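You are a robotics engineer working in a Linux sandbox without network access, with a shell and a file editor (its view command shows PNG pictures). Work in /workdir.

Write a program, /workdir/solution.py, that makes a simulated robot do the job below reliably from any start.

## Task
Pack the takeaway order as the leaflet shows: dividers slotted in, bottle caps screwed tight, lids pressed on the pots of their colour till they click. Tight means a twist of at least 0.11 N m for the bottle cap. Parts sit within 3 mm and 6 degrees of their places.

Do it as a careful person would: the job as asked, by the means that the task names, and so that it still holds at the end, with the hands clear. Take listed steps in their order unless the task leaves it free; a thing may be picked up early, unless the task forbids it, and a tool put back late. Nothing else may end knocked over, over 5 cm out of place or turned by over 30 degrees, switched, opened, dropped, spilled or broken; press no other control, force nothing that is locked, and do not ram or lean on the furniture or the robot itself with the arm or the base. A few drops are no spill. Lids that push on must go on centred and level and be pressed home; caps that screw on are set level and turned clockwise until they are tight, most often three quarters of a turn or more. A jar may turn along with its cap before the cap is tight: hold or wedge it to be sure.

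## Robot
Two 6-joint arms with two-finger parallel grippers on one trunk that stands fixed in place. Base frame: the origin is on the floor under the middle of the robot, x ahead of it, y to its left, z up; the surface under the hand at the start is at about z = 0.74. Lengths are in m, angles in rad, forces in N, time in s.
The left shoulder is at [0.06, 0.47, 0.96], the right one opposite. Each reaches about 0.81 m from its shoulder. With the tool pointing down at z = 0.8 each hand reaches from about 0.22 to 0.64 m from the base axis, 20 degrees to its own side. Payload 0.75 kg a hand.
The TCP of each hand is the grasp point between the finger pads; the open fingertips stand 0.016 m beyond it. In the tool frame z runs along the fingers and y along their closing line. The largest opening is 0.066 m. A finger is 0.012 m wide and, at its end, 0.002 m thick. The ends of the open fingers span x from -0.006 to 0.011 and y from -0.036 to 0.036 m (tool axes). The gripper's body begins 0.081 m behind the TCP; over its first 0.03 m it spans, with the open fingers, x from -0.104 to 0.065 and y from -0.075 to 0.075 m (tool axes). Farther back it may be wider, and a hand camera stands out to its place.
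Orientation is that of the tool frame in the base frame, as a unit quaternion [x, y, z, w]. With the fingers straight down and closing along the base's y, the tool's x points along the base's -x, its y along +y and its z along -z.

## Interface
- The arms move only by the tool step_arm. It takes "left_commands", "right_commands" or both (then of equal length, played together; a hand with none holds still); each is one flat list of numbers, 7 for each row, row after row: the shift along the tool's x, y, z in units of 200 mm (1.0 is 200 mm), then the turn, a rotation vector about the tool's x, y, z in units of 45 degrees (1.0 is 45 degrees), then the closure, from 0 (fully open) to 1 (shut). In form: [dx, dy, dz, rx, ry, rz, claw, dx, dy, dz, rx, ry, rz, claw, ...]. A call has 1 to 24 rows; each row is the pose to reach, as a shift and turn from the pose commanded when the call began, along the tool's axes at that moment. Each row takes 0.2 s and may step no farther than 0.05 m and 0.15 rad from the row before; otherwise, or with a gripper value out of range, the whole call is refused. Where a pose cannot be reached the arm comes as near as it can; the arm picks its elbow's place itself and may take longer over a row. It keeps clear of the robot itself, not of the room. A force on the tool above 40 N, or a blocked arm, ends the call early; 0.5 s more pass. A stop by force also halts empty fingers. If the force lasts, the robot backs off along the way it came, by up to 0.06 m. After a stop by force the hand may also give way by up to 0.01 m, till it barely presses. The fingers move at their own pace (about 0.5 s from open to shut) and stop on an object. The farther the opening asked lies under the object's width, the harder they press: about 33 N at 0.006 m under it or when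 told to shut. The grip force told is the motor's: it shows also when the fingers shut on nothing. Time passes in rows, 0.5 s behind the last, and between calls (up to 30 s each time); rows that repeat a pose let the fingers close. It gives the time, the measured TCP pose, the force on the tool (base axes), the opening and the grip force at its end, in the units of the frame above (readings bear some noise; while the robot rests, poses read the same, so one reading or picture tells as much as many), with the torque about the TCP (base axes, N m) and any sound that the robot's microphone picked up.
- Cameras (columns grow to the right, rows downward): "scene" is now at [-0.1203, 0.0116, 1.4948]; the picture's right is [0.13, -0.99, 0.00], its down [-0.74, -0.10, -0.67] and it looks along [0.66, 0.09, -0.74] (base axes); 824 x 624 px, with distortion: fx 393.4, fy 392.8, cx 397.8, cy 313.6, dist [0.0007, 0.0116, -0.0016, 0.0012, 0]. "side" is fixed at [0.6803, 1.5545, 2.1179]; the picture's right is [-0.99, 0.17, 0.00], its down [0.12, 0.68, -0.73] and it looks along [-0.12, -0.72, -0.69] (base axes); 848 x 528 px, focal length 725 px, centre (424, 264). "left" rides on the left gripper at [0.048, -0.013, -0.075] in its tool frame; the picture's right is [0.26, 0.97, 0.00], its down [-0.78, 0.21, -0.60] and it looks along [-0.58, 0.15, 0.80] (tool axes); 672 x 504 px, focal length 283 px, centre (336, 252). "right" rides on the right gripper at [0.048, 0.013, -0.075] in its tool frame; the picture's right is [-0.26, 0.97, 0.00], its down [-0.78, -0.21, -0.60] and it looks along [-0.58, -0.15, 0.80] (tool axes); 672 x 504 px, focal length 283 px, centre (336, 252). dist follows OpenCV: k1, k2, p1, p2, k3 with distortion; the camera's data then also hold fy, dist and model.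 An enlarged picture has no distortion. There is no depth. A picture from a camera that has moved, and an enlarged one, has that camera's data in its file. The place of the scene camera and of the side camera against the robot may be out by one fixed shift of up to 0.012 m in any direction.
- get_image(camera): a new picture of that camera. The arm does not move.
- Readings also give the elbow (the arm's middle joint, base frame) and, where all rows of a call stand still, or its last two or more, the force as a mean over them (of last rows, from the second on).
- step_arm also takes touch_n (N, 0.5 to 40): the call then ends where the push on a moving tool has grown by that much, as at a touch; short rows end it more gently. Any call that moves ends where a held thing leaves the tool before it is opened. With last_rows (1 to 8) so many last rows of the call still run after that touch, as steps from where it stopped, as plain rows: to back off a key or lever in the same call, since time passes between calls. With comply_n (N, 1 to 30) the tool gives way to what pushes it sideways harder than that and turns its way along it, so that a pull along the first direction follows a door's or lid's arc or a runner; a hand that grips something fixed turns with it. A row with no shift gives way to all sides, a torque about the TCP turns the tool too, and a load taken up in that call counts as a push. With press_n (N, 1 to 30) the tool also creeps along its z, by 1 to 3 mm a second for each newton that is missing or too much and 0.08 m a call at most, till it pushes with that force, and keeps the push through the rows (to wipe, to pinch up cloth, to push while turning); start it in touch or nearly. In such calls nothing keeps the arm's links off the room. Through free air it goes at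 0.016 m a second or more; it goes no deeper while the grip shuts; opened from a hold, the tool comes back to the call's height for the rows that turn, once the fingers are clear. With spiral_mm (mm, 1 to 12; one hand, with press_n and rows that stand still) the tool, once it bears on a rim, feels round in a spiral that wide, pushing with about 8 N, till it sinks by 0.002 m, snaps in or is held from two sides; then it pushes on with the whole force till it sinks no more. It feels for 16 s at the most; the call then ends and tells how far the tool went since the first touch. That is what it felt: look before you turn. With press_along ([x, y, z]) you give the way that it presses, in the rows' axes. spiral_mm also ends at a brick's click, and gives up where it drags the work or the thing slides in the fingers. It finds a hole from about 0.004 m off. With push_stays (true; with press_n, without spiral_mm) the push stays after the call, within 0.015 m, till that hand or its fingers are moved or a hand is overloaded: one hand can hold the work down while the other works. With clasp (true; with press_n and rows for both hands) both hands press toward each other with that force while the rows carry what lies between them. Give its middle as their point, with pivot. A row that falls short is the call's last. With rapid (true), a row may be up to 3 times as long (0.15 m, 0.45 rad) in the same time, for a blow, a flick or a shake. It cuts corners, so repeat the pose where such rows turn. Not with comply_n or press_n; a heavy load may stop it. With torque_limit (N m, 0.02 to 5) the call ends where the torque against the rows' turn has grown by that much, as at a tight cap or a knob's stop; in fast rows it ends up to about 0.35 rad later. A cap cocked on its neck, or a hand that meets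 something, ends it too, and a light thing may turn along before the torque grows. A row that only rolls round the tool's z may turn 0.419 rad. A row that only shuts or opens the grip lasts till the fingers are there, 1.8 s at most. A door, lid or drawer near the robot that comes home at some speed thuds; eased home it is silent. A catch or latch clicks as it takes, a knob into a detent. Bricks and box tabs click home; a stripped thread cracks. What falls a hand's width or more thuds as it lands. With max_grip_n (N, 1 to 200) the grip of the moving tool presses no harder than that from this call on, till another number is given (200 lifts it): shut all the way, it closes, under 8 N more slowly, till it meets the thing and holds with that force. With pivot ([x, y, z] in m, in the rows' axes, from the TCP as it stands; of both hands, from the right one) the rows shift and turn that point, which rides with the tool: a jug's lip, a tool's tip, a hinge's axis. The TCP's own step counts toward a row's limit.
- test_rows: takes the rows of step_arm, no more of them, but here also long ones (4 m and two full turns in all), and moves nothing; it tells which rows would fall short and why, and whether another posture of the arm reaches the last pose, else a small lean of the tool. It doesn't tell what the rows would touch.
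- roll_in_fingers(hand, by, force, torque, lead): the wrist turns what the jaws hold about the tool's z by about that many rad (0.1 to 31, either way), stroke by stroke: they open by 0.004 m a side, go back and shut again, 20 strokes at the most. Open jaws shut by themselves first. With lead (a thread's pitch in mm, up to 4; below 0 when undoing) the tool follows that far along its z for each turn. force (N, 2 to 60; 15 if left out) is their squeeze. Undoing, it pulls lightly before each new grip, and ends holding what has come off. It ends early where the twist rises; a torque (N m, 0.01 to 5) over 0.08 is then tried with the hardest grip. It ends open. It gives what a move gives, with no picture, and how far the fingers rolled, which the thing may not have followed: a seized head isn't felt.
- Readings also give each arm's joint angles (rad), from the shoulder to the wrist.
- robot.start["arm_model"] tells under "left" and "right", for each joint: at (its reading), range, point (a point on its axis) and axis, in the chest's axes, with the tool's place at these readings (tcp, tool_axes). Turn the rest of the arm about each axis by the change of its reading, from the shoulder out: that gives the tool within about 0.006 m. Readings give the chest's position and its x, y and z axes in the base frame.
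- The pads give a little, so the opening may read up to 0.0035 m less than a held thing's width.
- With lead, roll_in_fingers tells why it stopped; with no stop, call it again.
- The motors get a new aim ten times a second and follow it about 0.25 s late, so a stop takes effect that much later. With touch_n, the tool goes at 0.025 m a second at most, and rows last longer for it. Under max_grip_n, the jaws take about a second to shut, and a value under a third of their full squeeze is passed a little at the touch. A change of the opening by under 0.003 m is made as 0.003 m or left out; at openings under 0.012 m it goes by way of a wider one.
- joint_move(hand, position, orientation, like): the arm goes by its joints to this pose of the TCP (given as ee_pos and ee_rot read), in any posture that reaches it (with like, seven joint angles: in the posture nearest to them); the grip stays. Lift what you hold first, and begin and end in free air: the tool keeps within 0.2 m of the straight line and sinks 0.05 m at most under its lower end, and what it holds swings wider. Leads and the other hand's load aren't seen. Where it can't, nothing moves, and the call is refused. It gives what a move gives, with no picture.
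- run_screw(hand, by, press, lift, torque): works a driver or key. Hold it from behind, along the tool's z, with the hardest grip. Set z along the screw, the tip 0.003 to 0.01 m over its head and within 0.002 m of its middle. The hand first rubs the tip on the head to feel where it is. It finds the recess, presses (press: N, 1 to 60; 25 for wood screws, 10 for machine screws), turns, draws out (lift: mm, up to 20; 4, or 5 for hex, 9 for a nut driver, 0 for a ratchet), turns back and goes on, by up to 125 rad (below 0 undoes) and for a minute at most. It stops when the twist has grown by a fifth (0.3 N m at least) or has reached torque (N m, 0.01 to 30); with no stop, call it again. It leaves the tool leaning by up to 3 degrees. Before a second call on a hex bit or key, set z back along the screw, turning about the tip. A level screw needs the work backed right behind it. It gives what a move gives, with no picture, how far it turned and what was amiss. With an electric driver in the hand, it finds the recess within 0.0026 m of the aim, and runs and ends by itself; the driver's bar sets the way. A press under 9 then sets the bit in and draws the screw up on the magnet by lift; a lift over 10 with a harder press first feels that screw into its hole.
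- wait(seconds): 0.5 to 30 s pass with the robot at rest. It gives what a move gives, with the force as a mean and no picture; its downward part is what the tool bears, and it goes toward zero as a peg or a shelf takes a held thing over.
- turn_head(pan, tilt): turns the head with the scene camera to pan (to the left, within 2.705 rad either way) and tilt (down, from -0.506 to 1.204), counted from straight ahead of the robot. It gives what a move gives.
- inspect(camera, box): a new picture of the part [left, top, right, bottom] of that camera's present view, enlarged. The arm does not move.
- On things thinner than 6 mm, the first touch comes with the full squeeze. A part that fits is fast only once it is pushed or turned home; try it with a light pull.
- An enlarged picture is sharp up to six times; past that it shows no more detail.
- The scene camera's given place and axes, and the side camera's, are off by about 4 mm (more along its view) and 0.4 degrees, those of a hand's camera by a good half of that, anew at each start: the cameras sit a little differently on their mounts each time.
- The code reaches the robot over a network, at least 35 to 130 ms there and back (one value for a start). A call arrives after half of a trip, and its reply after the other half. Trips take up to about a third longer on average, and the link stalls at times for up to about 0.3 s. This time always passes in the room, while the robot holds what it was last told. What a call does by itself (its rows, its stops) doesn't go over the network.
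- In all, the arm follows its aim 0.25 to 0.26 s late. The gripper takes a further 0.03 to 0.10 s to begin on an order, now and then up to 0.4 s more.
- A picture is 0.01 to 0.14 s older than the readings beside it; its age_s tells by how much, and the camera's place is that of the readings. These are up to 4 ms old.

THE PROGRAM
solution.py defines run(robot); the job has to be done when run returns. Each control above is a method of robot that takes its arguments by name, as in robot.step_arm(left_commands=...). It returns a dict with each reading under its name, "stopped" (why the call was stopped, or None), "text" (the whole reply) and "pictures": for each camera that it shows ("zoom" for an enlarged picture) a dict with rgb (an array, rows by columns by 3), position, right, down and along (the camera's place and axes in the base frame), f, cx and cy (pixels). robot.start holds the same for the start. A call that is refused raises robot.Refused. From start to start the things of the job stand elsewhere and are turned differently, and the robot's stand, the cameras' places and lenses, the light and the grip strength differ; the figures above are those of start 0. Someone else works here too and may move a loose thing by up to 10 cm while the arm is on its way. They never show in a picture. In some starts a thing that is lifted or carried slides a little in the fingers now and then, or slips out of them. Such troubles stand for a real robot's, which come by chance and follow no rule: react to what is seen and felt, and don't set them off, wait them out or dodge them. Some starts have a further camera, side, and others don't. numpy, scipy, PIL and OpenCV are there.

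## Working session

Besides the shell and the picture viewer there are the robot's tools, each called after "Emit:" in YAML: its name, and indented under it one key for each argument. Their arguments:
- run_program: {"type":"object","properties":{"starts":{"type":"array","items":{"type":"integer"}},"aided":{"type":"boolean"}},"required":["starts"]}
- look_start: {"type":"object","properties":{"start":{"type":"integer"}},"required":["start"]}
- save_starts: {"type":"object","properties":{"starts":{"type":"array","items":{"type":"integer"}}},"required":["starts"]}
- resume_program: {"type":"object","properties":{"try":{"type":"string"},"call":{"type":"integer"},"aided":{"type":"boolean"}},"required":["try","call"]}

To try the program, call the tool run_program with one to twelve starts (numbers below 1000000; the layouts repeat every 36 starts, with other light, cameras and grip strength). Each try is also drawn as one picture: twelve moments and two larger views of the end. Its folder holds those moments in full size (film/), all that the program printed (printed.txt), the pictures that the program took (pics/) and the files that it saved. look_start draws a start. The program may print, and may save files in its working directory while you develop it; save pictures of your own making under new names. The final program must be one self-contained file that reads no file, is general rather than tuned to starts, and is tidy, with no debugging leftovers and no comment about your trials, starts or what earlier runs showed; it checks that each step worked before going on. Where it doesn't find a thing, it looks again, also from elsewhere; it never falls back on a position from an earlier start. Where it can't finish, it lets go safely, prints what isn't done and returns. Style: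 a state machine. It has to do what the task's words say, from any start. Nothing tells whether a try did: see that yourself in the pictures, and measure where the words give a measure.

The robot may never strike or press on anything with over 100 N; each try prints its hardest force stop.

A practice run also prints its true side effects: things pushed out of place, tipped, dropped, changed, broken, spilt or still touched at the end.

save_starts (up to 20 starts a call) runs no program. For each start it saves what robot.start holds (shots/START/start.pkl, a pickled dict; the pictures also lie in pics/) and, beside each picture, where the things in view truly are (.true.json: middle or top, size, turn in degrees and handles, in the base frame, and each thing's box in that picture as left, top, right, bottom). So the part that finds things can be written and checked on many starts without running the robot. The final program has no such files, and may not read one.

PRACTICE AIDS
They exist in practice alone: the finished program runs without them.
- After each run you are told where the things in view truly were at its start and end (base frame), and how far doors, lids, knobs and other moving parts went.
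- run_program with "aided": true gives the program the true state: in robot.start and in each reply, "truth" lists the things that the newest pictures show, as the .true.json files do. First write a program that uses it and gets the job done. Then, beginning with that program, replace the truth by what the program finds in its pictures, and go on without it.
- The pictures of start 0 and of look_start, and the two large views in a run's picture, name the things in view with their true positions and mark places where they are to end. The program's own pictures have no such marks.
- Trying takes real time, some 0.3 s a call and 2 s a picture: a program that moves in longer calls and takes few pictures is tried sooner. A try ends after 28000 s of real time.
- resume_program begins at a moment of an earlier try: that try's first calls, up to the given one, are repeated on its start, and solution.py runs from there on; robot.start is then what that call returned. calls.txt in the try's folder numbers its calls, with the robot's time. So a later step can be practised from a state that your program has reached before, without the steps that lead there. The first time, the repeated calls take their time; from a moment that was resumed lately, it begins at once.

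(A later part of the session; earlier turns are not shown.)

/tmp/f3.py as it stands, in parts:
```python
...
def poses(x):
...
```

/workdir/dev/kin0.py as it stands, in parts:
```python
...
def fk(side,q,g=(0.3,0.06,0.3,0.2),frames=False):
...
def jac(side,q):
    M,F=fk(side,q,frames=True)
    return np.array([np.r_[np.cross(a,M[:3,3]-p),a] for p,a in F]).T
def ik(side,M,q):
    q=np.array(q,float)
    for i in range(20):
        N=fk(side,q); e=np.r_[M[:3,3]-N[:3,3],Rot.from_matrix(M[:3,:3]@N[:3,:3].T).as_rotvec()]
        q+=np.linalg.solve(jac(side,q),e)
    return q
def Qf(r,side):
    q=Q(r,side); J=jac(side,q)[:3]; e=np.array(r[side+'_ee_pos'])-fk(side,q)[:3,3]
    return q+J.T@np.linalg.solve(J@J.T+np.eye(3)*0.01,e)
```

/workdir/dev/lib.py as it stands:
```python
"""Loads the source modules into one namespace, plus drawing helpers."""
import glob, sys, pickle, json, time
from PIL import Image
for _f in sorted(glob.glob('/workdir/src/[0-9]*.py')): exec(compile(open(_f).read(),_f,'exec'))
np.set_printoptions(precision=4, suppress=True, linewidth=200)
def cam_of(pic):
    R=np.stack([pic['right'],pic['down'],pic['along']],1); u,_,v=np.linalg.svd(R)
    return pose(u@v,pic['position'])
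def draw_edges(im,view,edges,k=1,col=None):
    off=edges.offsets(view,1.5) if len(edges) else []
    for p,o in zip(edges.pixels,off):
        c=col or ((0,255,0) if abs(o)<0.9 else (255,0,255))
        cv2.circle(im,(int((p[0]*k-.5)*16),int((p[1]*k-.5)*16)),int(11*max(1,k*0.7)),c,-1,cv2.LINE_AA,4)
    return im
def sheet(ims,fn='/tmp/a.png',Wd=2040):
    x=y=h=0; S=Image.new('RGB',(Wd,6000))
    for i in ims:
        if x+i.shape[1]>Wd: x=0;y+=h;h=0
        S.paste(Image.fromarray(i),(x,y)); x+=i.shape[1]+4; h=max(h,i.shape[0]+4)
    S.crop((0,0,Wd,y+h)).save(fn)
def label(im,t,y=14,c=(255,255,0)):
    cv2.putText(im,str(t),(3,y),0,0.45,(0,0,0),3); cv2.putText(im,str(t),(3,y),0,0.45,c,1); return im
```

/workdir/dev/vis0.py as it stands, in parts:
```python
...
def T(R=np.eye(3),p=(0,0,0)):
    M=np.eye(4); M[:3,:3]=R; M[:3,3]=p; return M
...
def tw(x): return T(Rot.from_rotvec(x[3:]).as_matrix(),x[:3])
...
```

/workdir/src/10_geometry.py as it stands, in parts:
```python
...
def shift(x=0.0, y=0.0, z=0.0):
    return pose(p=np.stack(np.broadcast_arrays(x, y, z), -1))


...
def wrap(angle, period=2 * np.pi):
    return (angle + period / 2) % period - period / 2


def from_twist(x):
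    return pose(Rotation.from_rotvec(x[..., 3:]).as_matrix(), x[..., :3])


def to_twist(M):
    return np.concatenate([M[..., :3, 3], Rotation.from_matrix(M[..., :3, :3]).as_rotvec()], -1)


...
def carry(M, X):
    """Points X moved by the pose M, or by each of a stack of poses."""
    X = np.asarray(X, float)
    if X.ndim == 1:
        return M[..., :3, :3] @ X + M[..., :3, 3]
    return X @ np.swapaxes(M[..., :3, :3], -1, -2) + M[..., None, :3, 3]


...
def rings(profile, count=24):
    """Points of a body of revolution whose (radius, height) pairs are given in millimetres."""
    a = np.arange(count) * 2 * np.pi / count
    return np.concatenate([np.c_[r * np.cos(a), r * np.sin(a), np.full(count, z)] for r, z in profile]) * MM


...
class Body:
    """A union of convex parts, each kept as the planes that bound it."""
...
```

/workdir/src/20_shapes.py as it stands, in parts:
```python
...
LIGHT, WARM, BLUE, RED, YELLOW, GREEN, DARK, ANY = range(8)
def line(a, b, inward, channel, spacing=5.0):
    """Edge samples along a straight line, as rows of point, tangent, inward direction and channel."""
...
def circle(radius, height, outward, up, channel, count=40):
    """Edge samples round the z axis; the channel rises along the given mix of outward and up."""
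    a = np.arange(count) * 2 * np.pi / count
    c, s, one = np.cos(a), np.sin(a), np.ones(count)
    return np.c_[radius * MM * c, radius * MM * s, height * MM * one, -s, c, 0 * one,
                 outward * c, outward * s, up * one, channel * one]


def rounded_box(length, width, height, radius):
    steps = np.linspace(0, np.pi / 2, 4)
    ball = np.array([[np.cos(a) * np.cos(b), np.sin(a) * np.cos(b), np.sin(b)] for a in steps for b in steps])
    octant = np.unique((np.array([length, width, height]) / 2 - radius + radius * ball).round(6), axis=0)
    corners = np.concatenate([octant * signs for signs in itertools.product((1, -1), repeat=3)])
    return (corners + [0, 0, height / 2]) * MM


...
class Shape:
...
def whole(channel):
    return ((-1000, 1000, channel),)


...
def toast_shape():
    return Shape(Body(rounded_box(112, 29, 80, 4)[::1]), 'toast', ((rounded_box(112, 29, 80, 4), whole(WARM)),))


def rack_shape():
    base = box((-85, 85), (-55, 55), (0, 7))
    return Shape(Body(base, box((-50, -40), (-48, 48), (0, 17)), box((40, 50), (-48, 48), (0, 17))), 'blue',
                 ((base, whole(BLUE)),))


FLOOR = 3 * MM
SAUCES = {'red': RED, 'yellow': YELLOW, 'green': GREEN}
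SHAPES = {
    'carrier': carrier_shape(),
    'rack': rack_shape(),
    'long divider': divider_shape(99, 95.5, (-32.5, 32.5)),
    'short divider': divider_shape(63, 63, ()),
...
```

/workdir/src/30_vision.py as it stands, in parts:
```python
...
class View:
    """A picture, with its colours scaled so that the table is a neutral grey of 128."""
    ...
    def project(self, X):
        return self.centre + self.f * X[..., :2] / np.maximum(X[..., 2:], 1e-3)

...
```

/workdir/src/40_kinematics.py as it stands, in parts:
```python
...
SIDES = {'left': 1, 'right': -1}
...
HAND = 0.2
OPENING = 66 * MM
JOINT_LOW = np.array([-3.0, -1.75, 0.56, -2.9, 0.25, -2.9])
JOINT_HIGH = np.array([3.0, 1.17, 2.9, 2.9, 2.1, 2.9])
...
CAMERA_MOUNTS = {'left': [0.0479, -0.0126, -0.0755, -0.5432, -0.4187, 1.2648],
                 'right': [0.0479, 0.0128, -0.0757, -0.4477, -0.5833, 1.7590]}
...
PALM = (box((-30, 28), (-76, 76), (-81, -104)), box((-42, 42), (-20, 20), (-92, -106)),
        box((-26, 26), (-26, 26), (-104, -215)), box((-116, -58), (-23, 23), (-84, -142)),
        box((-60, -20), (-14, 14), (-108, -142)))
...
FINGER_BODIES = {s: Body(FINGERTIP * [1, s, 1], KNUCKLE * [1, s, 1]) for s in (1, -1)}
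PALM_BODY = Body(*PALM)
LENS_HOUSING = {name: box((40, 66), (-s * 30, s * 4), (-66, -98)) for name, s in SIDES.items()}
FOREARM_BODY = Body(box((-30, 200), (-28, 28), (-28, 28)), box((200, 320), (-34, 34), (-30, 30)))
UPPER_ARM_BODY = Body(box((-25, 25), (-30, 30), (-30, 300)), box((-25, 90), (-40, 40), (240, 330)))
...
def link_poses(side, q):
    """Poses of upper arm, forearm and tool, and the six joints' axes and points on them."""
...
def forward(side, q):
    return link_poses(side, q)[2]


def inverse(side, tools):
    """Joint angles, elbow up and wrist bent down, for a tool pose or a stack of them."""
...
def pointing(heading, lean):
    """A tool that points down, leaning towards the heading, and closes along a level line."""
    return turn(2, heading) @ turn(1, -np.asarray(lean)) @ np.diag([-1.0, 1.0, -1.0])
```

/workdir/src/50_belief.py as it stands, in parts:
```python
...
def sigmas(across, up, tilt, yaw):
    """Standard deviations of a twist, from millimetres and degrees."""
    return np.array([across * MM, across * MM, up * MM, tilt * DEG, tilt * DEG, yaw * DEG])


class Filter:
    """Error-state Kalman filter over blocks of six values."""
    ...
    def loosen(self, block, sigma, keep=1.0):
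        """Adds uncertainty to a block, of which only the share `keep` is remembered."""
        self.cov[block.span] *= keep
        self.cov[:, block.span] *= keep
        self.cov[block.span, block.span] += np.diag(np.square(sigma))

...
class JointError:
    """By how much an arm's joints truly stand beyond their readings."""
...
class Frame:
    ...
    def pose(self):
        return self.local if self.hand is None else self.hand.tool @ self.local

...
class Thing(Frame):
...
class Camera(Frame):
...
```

View /tmp/a.png

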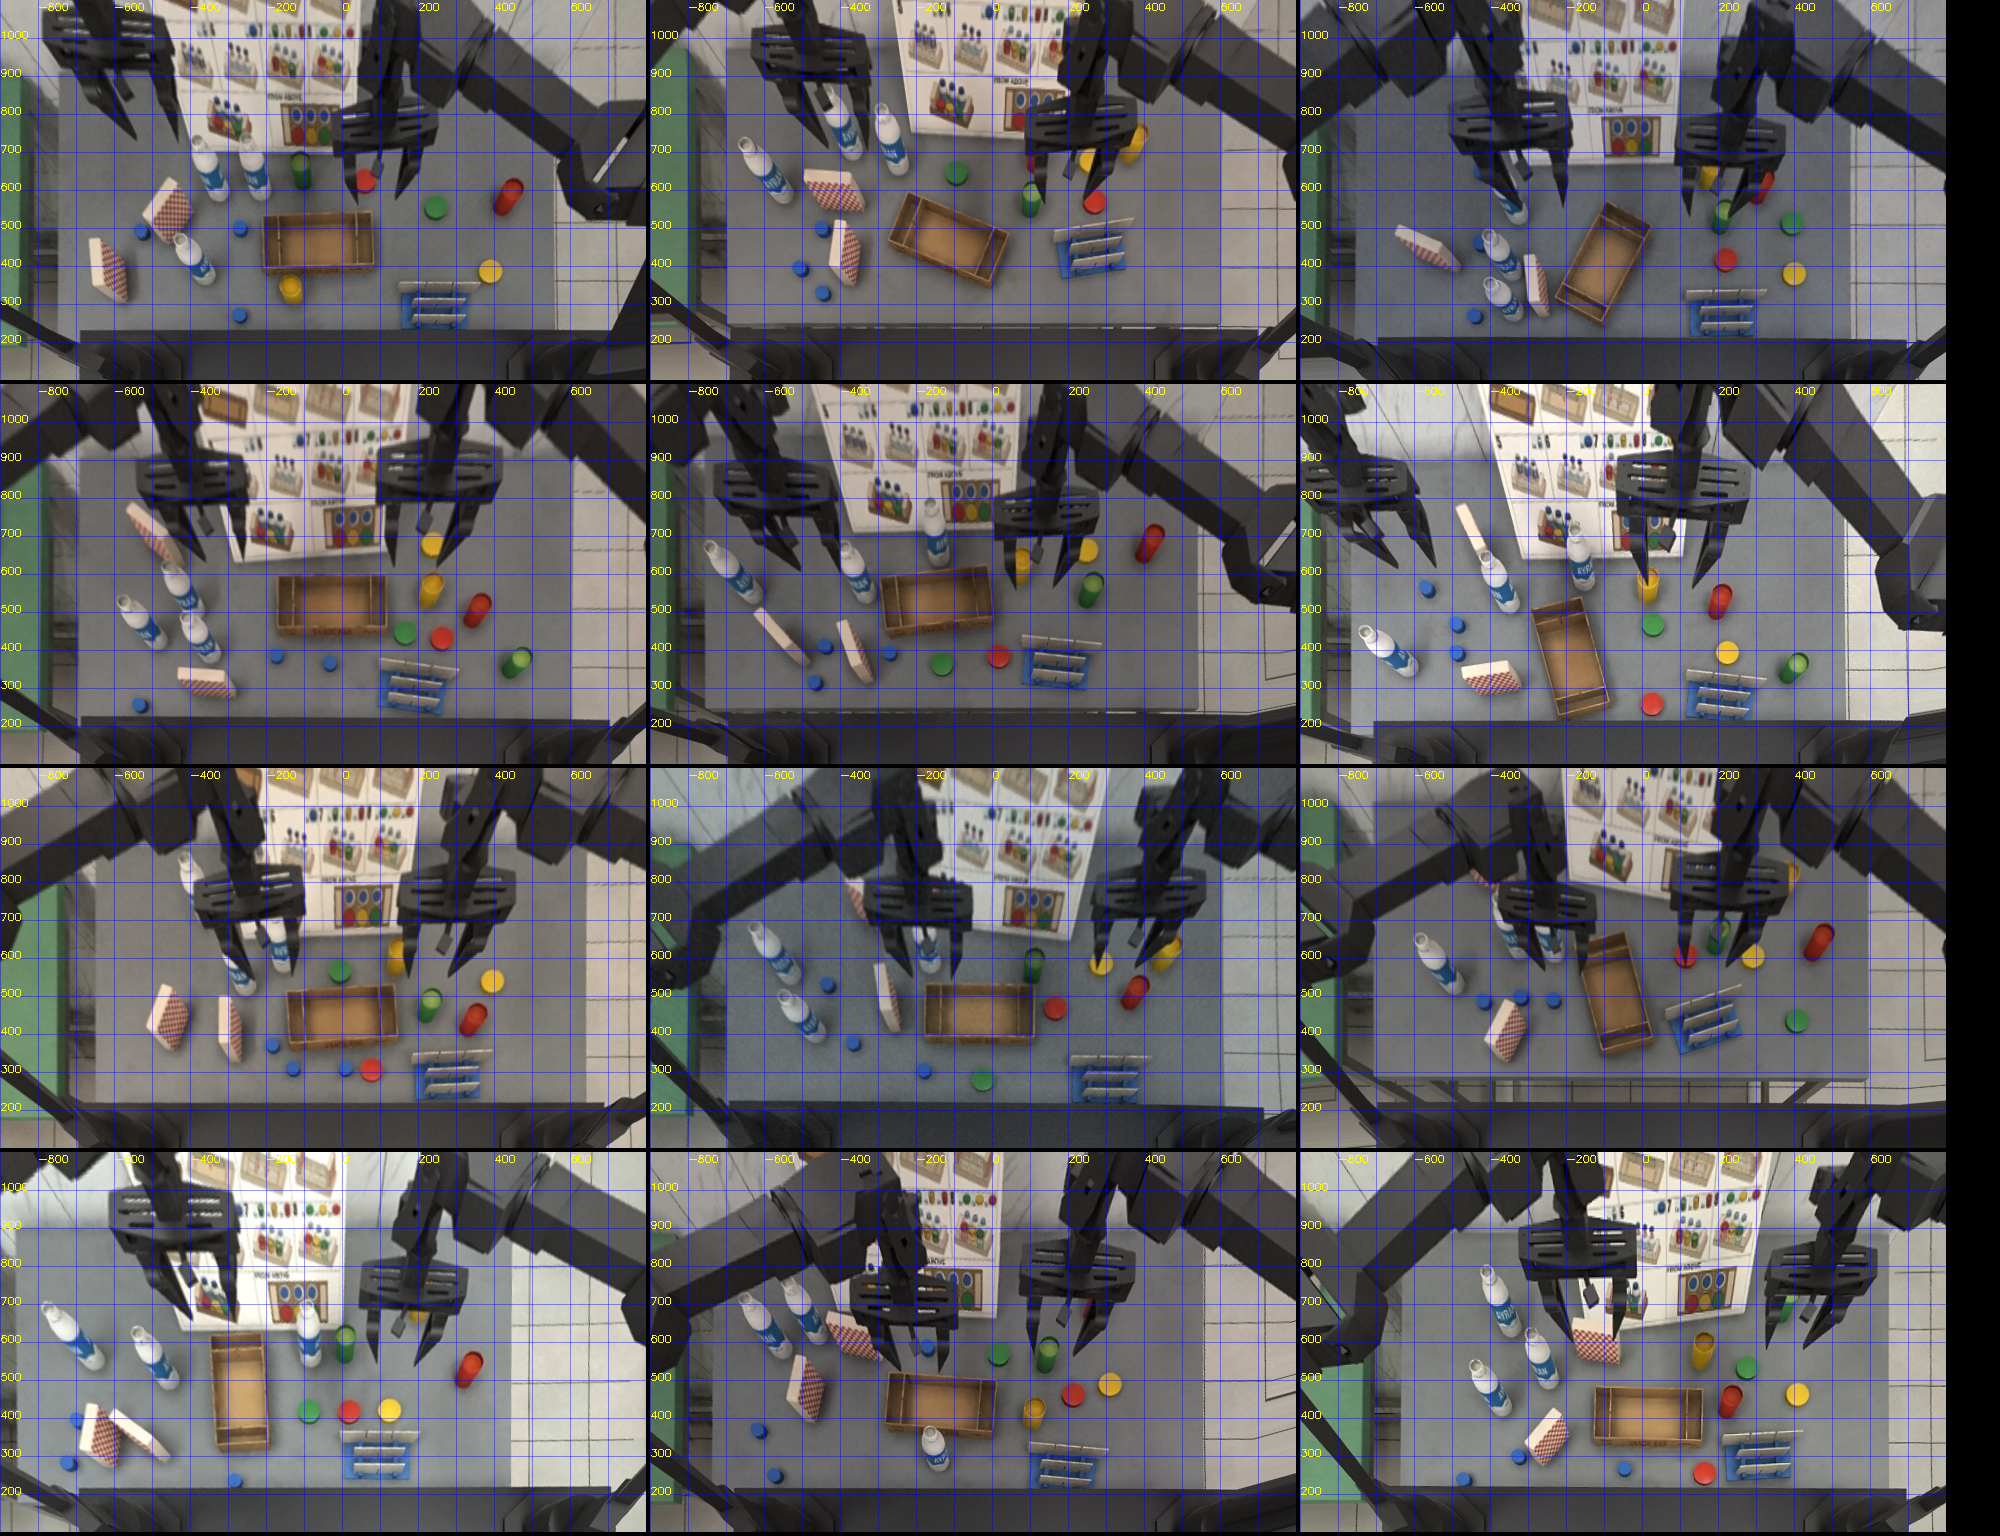

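```bash
cd /workdir; cat > /tmp/f7.py <<'E'
import sys; sys.path.insert(0,'dev')
from kin0 import *
rec=pickle.load(open('runs/005_start0/rec.pkl','rb'))
r0=rec[0][2]; Cm=fk('left',Qf(r0,'left')); q=Qf(r0,'left'); D=[];TAU=[];QQ=[];CC=[]
for row,n,r in rec:
    Cm=Cm@tw(np.r_[row[:3]*0.2,0,0,0]); q=Qf(r,'left'); c=ik('left',Cm,q)
    D.append(c-q); QQ.append(q); CC.append(c); TAU.append(jac('left',q).T@np.r_[r['left_contact_force'],r['left_ft_torque']])
D=np.array(D)*1000;TAU=np.array(TAU)
for j in range(6):
    k=np.polyfit(TAU[:,j],D[:,j],1); print(j,k,np.std(D[:,j]),np.std(D[:,j]-np.polyval(k,TAU[:,j])))
import matplotlib; matplotlib.use('Agg'); import matplotlib.pyplot as plt
f,a=plt.subplots(6,2,figsize=(18,14))
for j in range(6):
    k=np.polyfit(TAU[:,j],D[:,j],1); a[j,0].plot(D[:,j],'.-'); a[j,0].plot(np.polyval(k,TAU[:,j]),'.-'); a[j,1].plot(np.array(QQ)[:,j]*1000,'.-'); a[j,1].plot(np.array(CC)[:,j]*1000,'.-')
plt.tight_layout(); plt.savefig('/tmp/a.png')
E
python3 /tmp/f7.py
```

```text
0 [-5.7961  7.4762] 3.8318901105920693 3.3266645713047343
1 [-3.2365  1.7545] 8.557645006274429 8.058652063023173
2 [-1.9695 -3.0048] 6.578747886178093 4.844781439899859
3 [ -7.7012 -11.3288] 3.7189587801925565 3.6594055251356052
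4 [-0.7344  2.3479] 4.8976037165954045 4.804407766175506
5 [40.2823 10.0243] 4.773306812286163 4.080751650310523Traceback (most recent call last):
  File "/tmp/f7.py", line 11, in <module>
    import matplotlib; matplotlib.use('Agg'); import matplotlib.pyplot as plt
    ^^^^^^^^^^^^^^^^^
ModuleNotFoundError: No module named 'matplotlib'
```

```bash
cd /workdir; cat >> dev/lib.py <<'E'
def plot(series,W=1000,H=230,title='',x=None):
    im=np.full((H,W,3),255,'u1'); lo=min(np.nanmin(s) for s in series); hi=max(np.nanmax(s) for s in series)+1e-9
    for k,s in enumerate(series):
        xs=np.arange(len(s)) if x is None else np.asarray(x); xs=(xs-xs.min())/(np.ptp(xs)+1e-9)
        p=np.c_[60+xs*(W-70),H-8-(np.asarray(s)-lo)/(hi-lo)*(H-16)].astype('i4'); c=[(200,0,0),(0,0,220),(0,150,0),(200,130,0)][k%4]
        if x is None: cv2.polylines(im,[p],False,c,1,cv2.LINE_AA)
        for u in p: cv2.circle(im,tuple(map(int,u)),2,c,-1)
    for t in np.linspace(lo,hi,5): cv2.putText(im,'%.3g'%t,(0,int(H-4-(t-lo)/(hi-lo)*(H-16))),0,0.4,(0,0,0))
    if x is not None: title+=' x %.3g..%.3g'%(np.min(x),np.max(x))
    cv2.putText(im,title,(70,14),0,0.45,(0,0,0)); return im
E
sed -i '/^import matplotlib/,$d' /tmp/f7.py; cat >> /tmp/f7.py <<'E'
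from lib import plot,sheet
ims=[]
for j in range(6): ims+=[plot([D[:,j],TAU[:,j]/TAU[:,j].std()*D[:,j].std()],title=f'lag {j} and torque'),plot([np.array(QQ)[:,j]*1000,np.array(CC)[:,j]*1000])]
sheet(ims)
E
python3 /tmp/f7.py >/dev/null
```

```text
(no output)
```

View /tmp/a.png

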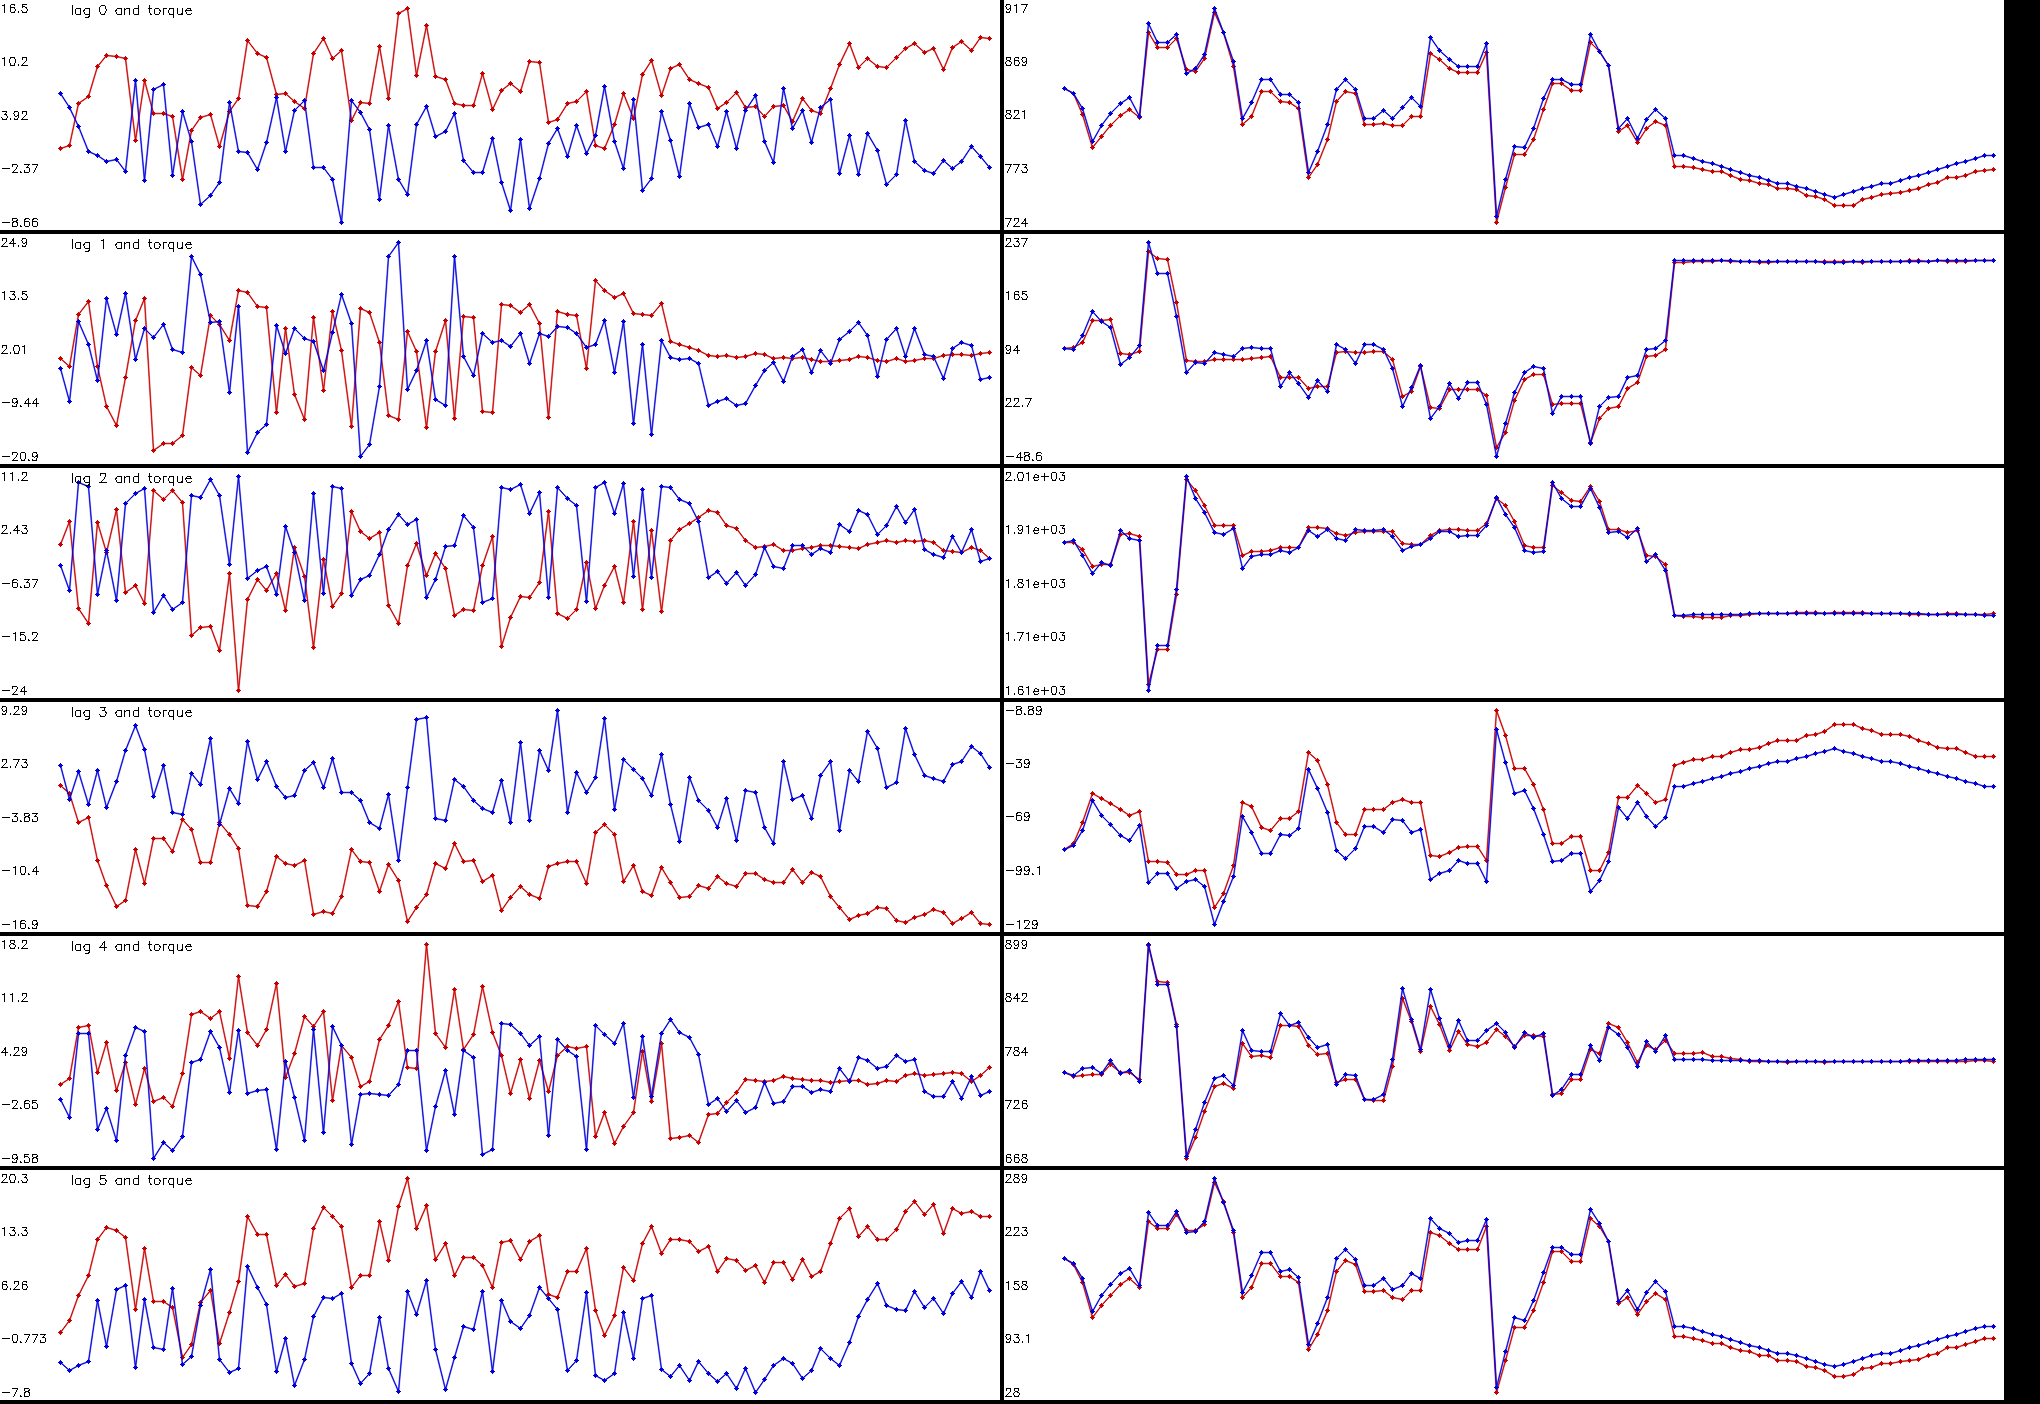

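```bash
cd /workdir/src && python3 - <<'E'
import re
s=open('40_kinematics.py').read()
s=s.replace("LENS_HOUSING = {name: box((40, 66), (-s * 30, s * 4), (-66, -98)) for name, s in SIDES.items()}\n",
"LENS_HOUSING = box((-11, 11), (-11, 11), (-25, -3))\n")
s=s.replace("FOREARM_BODY = Body(box((-30, 200), (-28, 28), (-28, 28)), box((200, 320), (-34, 34), (-30, 30)))",
"FOREARM_BODY = Body(box((-30, 200), (-22, 22), (-22, 22)), box((200, 320), (-34, 34), (-30, 30)))\nPLATFORM = Body(box((-300, 177), (-625, 625), (740, 835)),\n                *[rings([(70, 830), (70, 990)], 12) + [0.06, 0.47 * s, 0] for s in (1, -1)])")
open('40_kinematics.py','w').write(s)
s=open('20_shapes.py').read()
s=s.replace("Body(base, box((-50, -40), (-48, 48), (0, 17)), box((40, 50), (-48, 48), (0, 17)))","Body(base, box((-50, -40), (-52, 52), (0, 20)), box((40, 50), (-52, 52), (0, 20)))")
s=s.replace("FLOOR = 3 * MM\n","""def leaflet_shape():
    half, foot, top = 208, (0, 5), (150, 266)
    edges = [line((-half, *foot), (half, *foot), (0, 1, 1), LIGHT, 7)]
    edges += [line((s * half, *foot), (s * half, 60, 109), (-s, 0, 0), LIGHT, 5) for s in (1, -1)]
    corners = np.array([(s * half, y, z) for s in (1, -1) for y, z in (foot, top, (195, 0), (0, 0))]) * MM
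    return Shape(Body(corners), 'paper', (), np.concatenate(edges))


FLOOR = 3 * MM
""").replace("    'rack': rack_shape(),\n","    'leaflet': leaflet_shape(),\n    'rack': rack_shape(),\n").replace("rounded_box(112, 29, 80, 4)[::1]","box((-56, 56), (-14.5, 14.5), (0, 80))")
s=s.replace("""    return Shape(Body(box((-56, 56), (-14.5, 14.5), (0, 80))), 'toast', ((rounded_box(112, 29, 80, 4), whole(WARM)),))""",
"""    core = np.concatenate([box((-56, 56), (-10.5, 10.5), (4, 76)), box((-52, 52), (-14.5, 14.5), (4, 76)),
                           box((-52, 52), (-10.5, 10.5), (0, 80))])
    return Shape(Body(core), 'toast', ((rounded_box(112, 29, 80, 4), whole(WARM)),))""")
open('20_shapes.py','w').write(s)
E
cat > 55_arm.py <<'E'


# --------------------------------------------------------------------------------------------------------- arm

JOINT_BIAS = np.array([1.5, 2.0, 2.0, 2.5, 2.5, 3.5]) * DEG
JOINT_DRIFT = np.array([0.15, 0.3, 0.3, 0.3, 0.3, 0.25]) * DEG
FRICTION = np.array([4.0, 11.0, 9.0, 3.5, 5.0, 4.5]) * 1e-3     # by how much each joint trails its command, rad


def blend(a, b, t):
    """The pose at share t of the way from a to b, with the wrist's centre going straight."""
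    R = a[:3, :3] @ Rotation.from_rotvec(t * to_twist(inv(a) @ b)[3:]).as_matrix()
    wrist = (1 - t) * carry(a, [0, 0, -HAND]) + t * carry(b, [0, 0, -HAND])
    return pose(R, wrist + HAND * R[:, 2])


def length_in_rows(a, b, stride, swing):
    x = to_twist(inv(a) @ b)
    return max(norm(x[:3]) / stride, norm(x[3:]) / swing)


def resample(path, stride, swing, ease=False):
    """Evenly timed poses along a path, without its first one."""
    run = np.r_[0, np.cumsum([length_in_rows(a, b, stride, swing) + 1e-6 for a, b in zip(path, path[1:])])]
    if ease:
        t = np.linspace(0, 1, int(np.ceil(1.5 * run[-1])) + 2)[1:]
        marks = run[-1] * t * t * (3 - 2 * t)
    else:
        marks = np.concatenate([np.linspace(a, b, int(np.ceil(b - a)) + 1)[1:] for a, b in zip(run, run[1:])])
    legs = np.clip(np.searchsorted(run, marks - 1e-9) - 1, 0, len(path) - 2)
    return [blend(path[k], path[k + 1], (m - run[k]) / (run[k + 1] - run[k])) for k, m in zip(legs, marks)]


class Arm:
    """One arm: where it truly is, and moves that make up for the friction in its joints."""

    def __init__(self, world, name):
        self.world, self.name, self.side = world, name, SIDES[name]
        self.bias = JointError(world.belief, JOINT_BIAS)
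        self.drift = JointError(world.belief, JOINT_DRIFT)
        mount = from_twist(np.array(CAMERA_MOUNTS[name]))
        self.camera = Camera(world.belief, name, mount, sigmas(3, 4, 0.3, 0.3), self)
        self.palm = Body(*PALM, carry(mount, LENS_HOUSING))
        self.reading = None
        self.lag = np.zeros(6)          # command minus reading
        self.claw = 0.0
        self.held = None

    def read(self, reply):
        q = np.delete(reply[self.name + '_joint angles'], 2)
        _, _, tool, axes, points = link_poses(self.side, q)
        J = np.cross(axes, tool[:3, 3] - points).T
        q = q + J.T @ np.linalg.solve(J @ J.T + 0.01 * np.eye(3), reply[self.name + '_ee_pos'] - tool[:3, 3])
        if self.reading is not None:
            way = norm((q - self.reading) * [1, 1, 1, 0.6, 0.6, 0.4])
            keep = np.exp(-way / 1.2) if way > 2e-3 else 1.0
            self.drift.value = self.drift.value * keep
            self.world.belief.loosen(self.drift, JOINT_DRIFT * np.sqrt(1 - keep ** 2), keep)
        self.reading = q
        self.opening = reply[self.name + '_grip_width']
        self.force = np.array(reply[self.name + '_contact_force'])
        self.torque = np.array(reply[self.name + '_ft_torque'])

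    @property
    def error(self):
        return self.bias.value + self.drift.value

    @property
    def tool(self):
        return forward(self.side, self.reading + self.error)

    def sensitivity(self, size):
        _, _, _, axes, points = link_poses(self.side, self.reading + self.error)
        J = np.zeros((6, size))
        J[:, self.bias.span] = J[:, self.drift.span] = np.c_[np.cross(points, axes), axes].T
        return J

    def finger(self, s):
        return self.tool @ shift(y=s * self.opening / 2)

    def bodies(self):
        upper, forearm, tool, _, _ = link_poses(self.side, self.reading + self.error)
        return [(FINGER_BODIES[1], self.finger(1)), (FINGER_BODIES[-1], self.finger(-1)), (self.palm, tool),
                (FOREARM_BODY, forearm), (UPPER_ARM_BODY, upper)]

    def joints_for(self, tools):
        return inverse(self.side, np.asarray(tools)) - self.error

    def reaches(self, tools, margin=0.0):
        q = self.joints_for(tools)
        return np.all((q >= JOINT_LOW + margin) & (q <= JOINT_HIGH - margin), -1)

    def send(self, commands, **options):
        """Plays commanded poses, given as they would read, in one call."""
        start = inv(forward(self.side, self.reading + self.lag))
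        rows = [np.r_[to_twist(start @ c) / np.repeat([0.2, np.pi / 4], 3), self.claw] for c in commands]
        reply = self.world.robot.step_arm(**{self.name + '_commands': np.ravel(rows).tolist()}, **options)
        self.world.read(reply)
        return reply

    def follow(self, tools, touching=False, hold=0, **options):
        """Takes the tool through true poses. Each joint is led by as much as it trails in its direction."""
        last, lag, commands = self.reading, self.lag, [forward(self.side, self.reading + self.lag)]
        marks = []
        for q in self.joints_for(tools):
            way = np.sign(q - last) * (np.abs(q - last) > 6e-4)
            lead = FRICTION if touching else np.clip(way * lag, FRICTION, 1.6 * FRICTION)
            lag = np.where(way == 0, lag, way * lead)
            last = np.where(way == 0, last, q)
            steps = resample([commands[-1], forward(self.side, last + lag)], 0.046, 0.14)
            commands += steps
            marks += [(last, way)] * len(steps)
        commands, marks = commands[1:] + commands[-1:] * hold, marks + marks[-1:] * hold
        for k in range(0, len(commands), 24):
            before, part = self.reading, commands[k:k + 24]
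            reply = self.send(part, **options)
            self.note_lag(part[-1], before, marks[k:k + 24], touching, reply['stopped'])
            if reply['stopped']:
                break
        return reply

    def note_lag(self, command, before, marks, touching, stopped):
        self.lag = wrap(inverse(self.side, command) - self.reading)
        if stopped:
            self.lag = np.zeros(6)
        elif not touching:
            run, sign, last = np.zeros(6), np.zeros(6), before
            for q, way in marks[:-1] + [(self.reading, marks[-1][1])]:
                turned = (way != 0) & (way != sign)
                run, sign = np.where(turned, 0, run) + sign * 0 + (q - last), np.where(turned, way, sign)
                last = q
            far = sign * run > 0.03
            self.lag = np.where(far, sign * FRICTION, np.clip(self.lag, -1.6 * FRICTION, 1.6 * FRICTION))

    def go(self, path, gentle=False, **options):
        tools = resample([self.tool] + list(path), 0.036, 0.12, gentle)
        return self.follow(tools, **options)

    def set_opening(self, opening):
        self.claw = float(np.clip(1 - opening / OPENING, 0, 1))

    def grip(self, opening, **options):
        self.set_opening(opening)
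        return self.send([forward(self.side, self.reading + self.lag)], **options)
E
sed -i 's/np.where(turned, 0, run) + sign \* 0 + (q - last)/np.where(turned, 0, run) + q - last/' 55_arm.py
cat > 60_world.py <<'E'


# ------------------------------------------------------------------------------------------------------- world

INVENTORY = (['carrier', 'leaflet', 'rack', 'long divider'] + 2 * ['short divider'] + 3 * ['bottle']
             + [c + part for part in (' pot', ' lid') for c in SAUCES] + 2 * ['toast'] + 3 * ['cap'])


def given_pose(picture):
    u, _, v = np.linalg.svd(np.stack([picture['right'], picture['down'], picture['along']], 1))
    return pose(u @ v, picture['position'])


class World:
    """What is known of the robot and the things, and the looking that keeps it up to date."""

    def __init__(self, robot):
        self.robot = robot
        self.rng = np.random.default_rng(0)
        self.belief = Filter()
        self.arms = [Arm(self, name) for name in SIDES]
        pictures = robot.start['pictures']
        self.scene = Camera(self.belief, 'scene', given_pose(pictures['scene']), sigmas(8, 10, 0.5, 0.5))
        for camera in [self.scene] + [arm.camera for arm in self.arms]:
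            camera.lens = View(pictures[camera.name], np.ones(3))
            camera.lens.rgb = None
            camera.grey = np.full(3, 128.0)
        self.things = [Thing(self.belief, kind) for kind in INVENTORY]
        self.carrier = self.things[0]
        self.read(robot.start)

    def read(self, reply):
        for arm in self.arms:
            arm.read(reply)

    def photograph(self, camera, around=None):
        """A new picture, enlarged to the part that shows some points if they are given."""
        lens = camera.lens
        if around is None:
            return self.robot.get_image(camera=camera.name)['pictures'][camera.name]
        pixels = lens.project(carry(inv(camera.pose), around))
        low, high = np.clip(pixels.min(0), 0, lens.size), np.clip(pixels.max(0), 0, lens.size)
        size = lens.size * np.clip(((high - low + 12) / lens.size).max(), 1 / 5, 0.98)
        low = np.clip((low + high - size) / 2, 0, lens.size - size)
        corners = [int(round(v)) for v in (*low, *(low + size))]
        return self.robot.inspect(camera=camera.name, box=corners)['pictures']['zoom']
E
cd /workdir; cat > dev/rec.py <<'E'


# ---- development harness
import pickle, time
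np.set_printoptions(precision=4, suppress=True, linewidth=200)
class Recorder:
    def __init__(s, robot):
        s.robot=robot; s.start=robot.start; s.Refused=robot.Refused; s.log=[('start',{},s.pack(robot.start))]; s.truth=robot.start.get('truth'); s.n=0; s.spent=0
    def pack(s,r):
        r=dict(r)
        if r.get('pictures'): r['pictures']={k:{**p,'rgb':cv2.imencode('.png',p['rgb'],[cv2.IMWRITE_PNG_COMPRESSION,1])[1].tobytes()} for k,p in r['pictures'].items()}
        return r
    def __getattr__(s,name):
        f=getattr(s.robot,name)
        def call(**kw):
            t=time.time(); r=f(**kw); s.spent+=time.time()-t; s.n+=1; s.log.append((name,kw,s.pack(r)))
            if 'truth' in r: s.truth=r['truth']
            return r
        return call
    def save(s,**extra):
        pickle.dump(dict(log=s.log,**extra),open('log.pkl','wb'))
E
cat > dev/build.sh <<'E'
#!/bin/bash
# build.sh [extra files]: solution.py = src + extra
cd /workdir; cat src/[0-9]*.py "$@" > solution.py; python3 -m py_compile solution.py && wc -l solution.py
E
chmod +x dev/build.sh
cat > dev/x_survey.py <<'E'
def watch_pose(arm,target,at):
    d=np.asarray(target)-at; return pose(pointing(np.arctan2(d[1],d[0]),np.arctan2(np.hypot(*d[:2]),-d[2])-22*DEG),at)
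def run(robot):
    t0=time.time(); robot=Recorder(robot); w=World(robot); notes=[]
    for a in w.arms:
        T=watch_pose(a,[0.43,0.08,0.76],np.array([0.25,0.48*a.side,1.10])); print(a.reaches(T),a.joints_for(T))
        a.go([T]); print(to_twist(inv(T)@a.tool)*1000)
    for y0,y1 in ((-0.62,-0.1),(-0.22,0.38),(0.26,0.84)):
        w.photograph(w.scene,box((200,800),(y0*1000,y1*1000),(740,800)))
    w.photograph(w.scene,box((200,800),(-600,820),(740,860)))
    for a in w.arms:
        w.photograph(a.camera)
        w.photograph(a.camera,box((280,600),(-100,260),(740,780)))
        for p,h,l in (([0.42,0.30,0.96],-0.6,0.0),([0.48,0.42,0.96],0.2,0.3),([0.34,0.2,0.95],-1.9,0.1)):
            T=pose(pointing(h*a.side,l),np.array(p)*[1,a.side,1])
            errs=[]
            for k in range(4):
                a.go([T]); errs.append(to_twist(inv(T)@a.tool)*1000)
            print(a.name,[ (round(norm(e[:3]),1),round(norm(e[3:]),1)) for e in errs])
            w.photograph(a.camera)
        a.go([watch_pose(a,[0.43,0.08,0.76],np.array([0.25,0.48*a.side,1.10]))])
    robot.save(); print('time',t0%10000,time.time()-t0,robot.spent,robot.n)
E
dev/build.sh dev/rec.py dev/x_survey.py
```

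```text
882 solution.py
```

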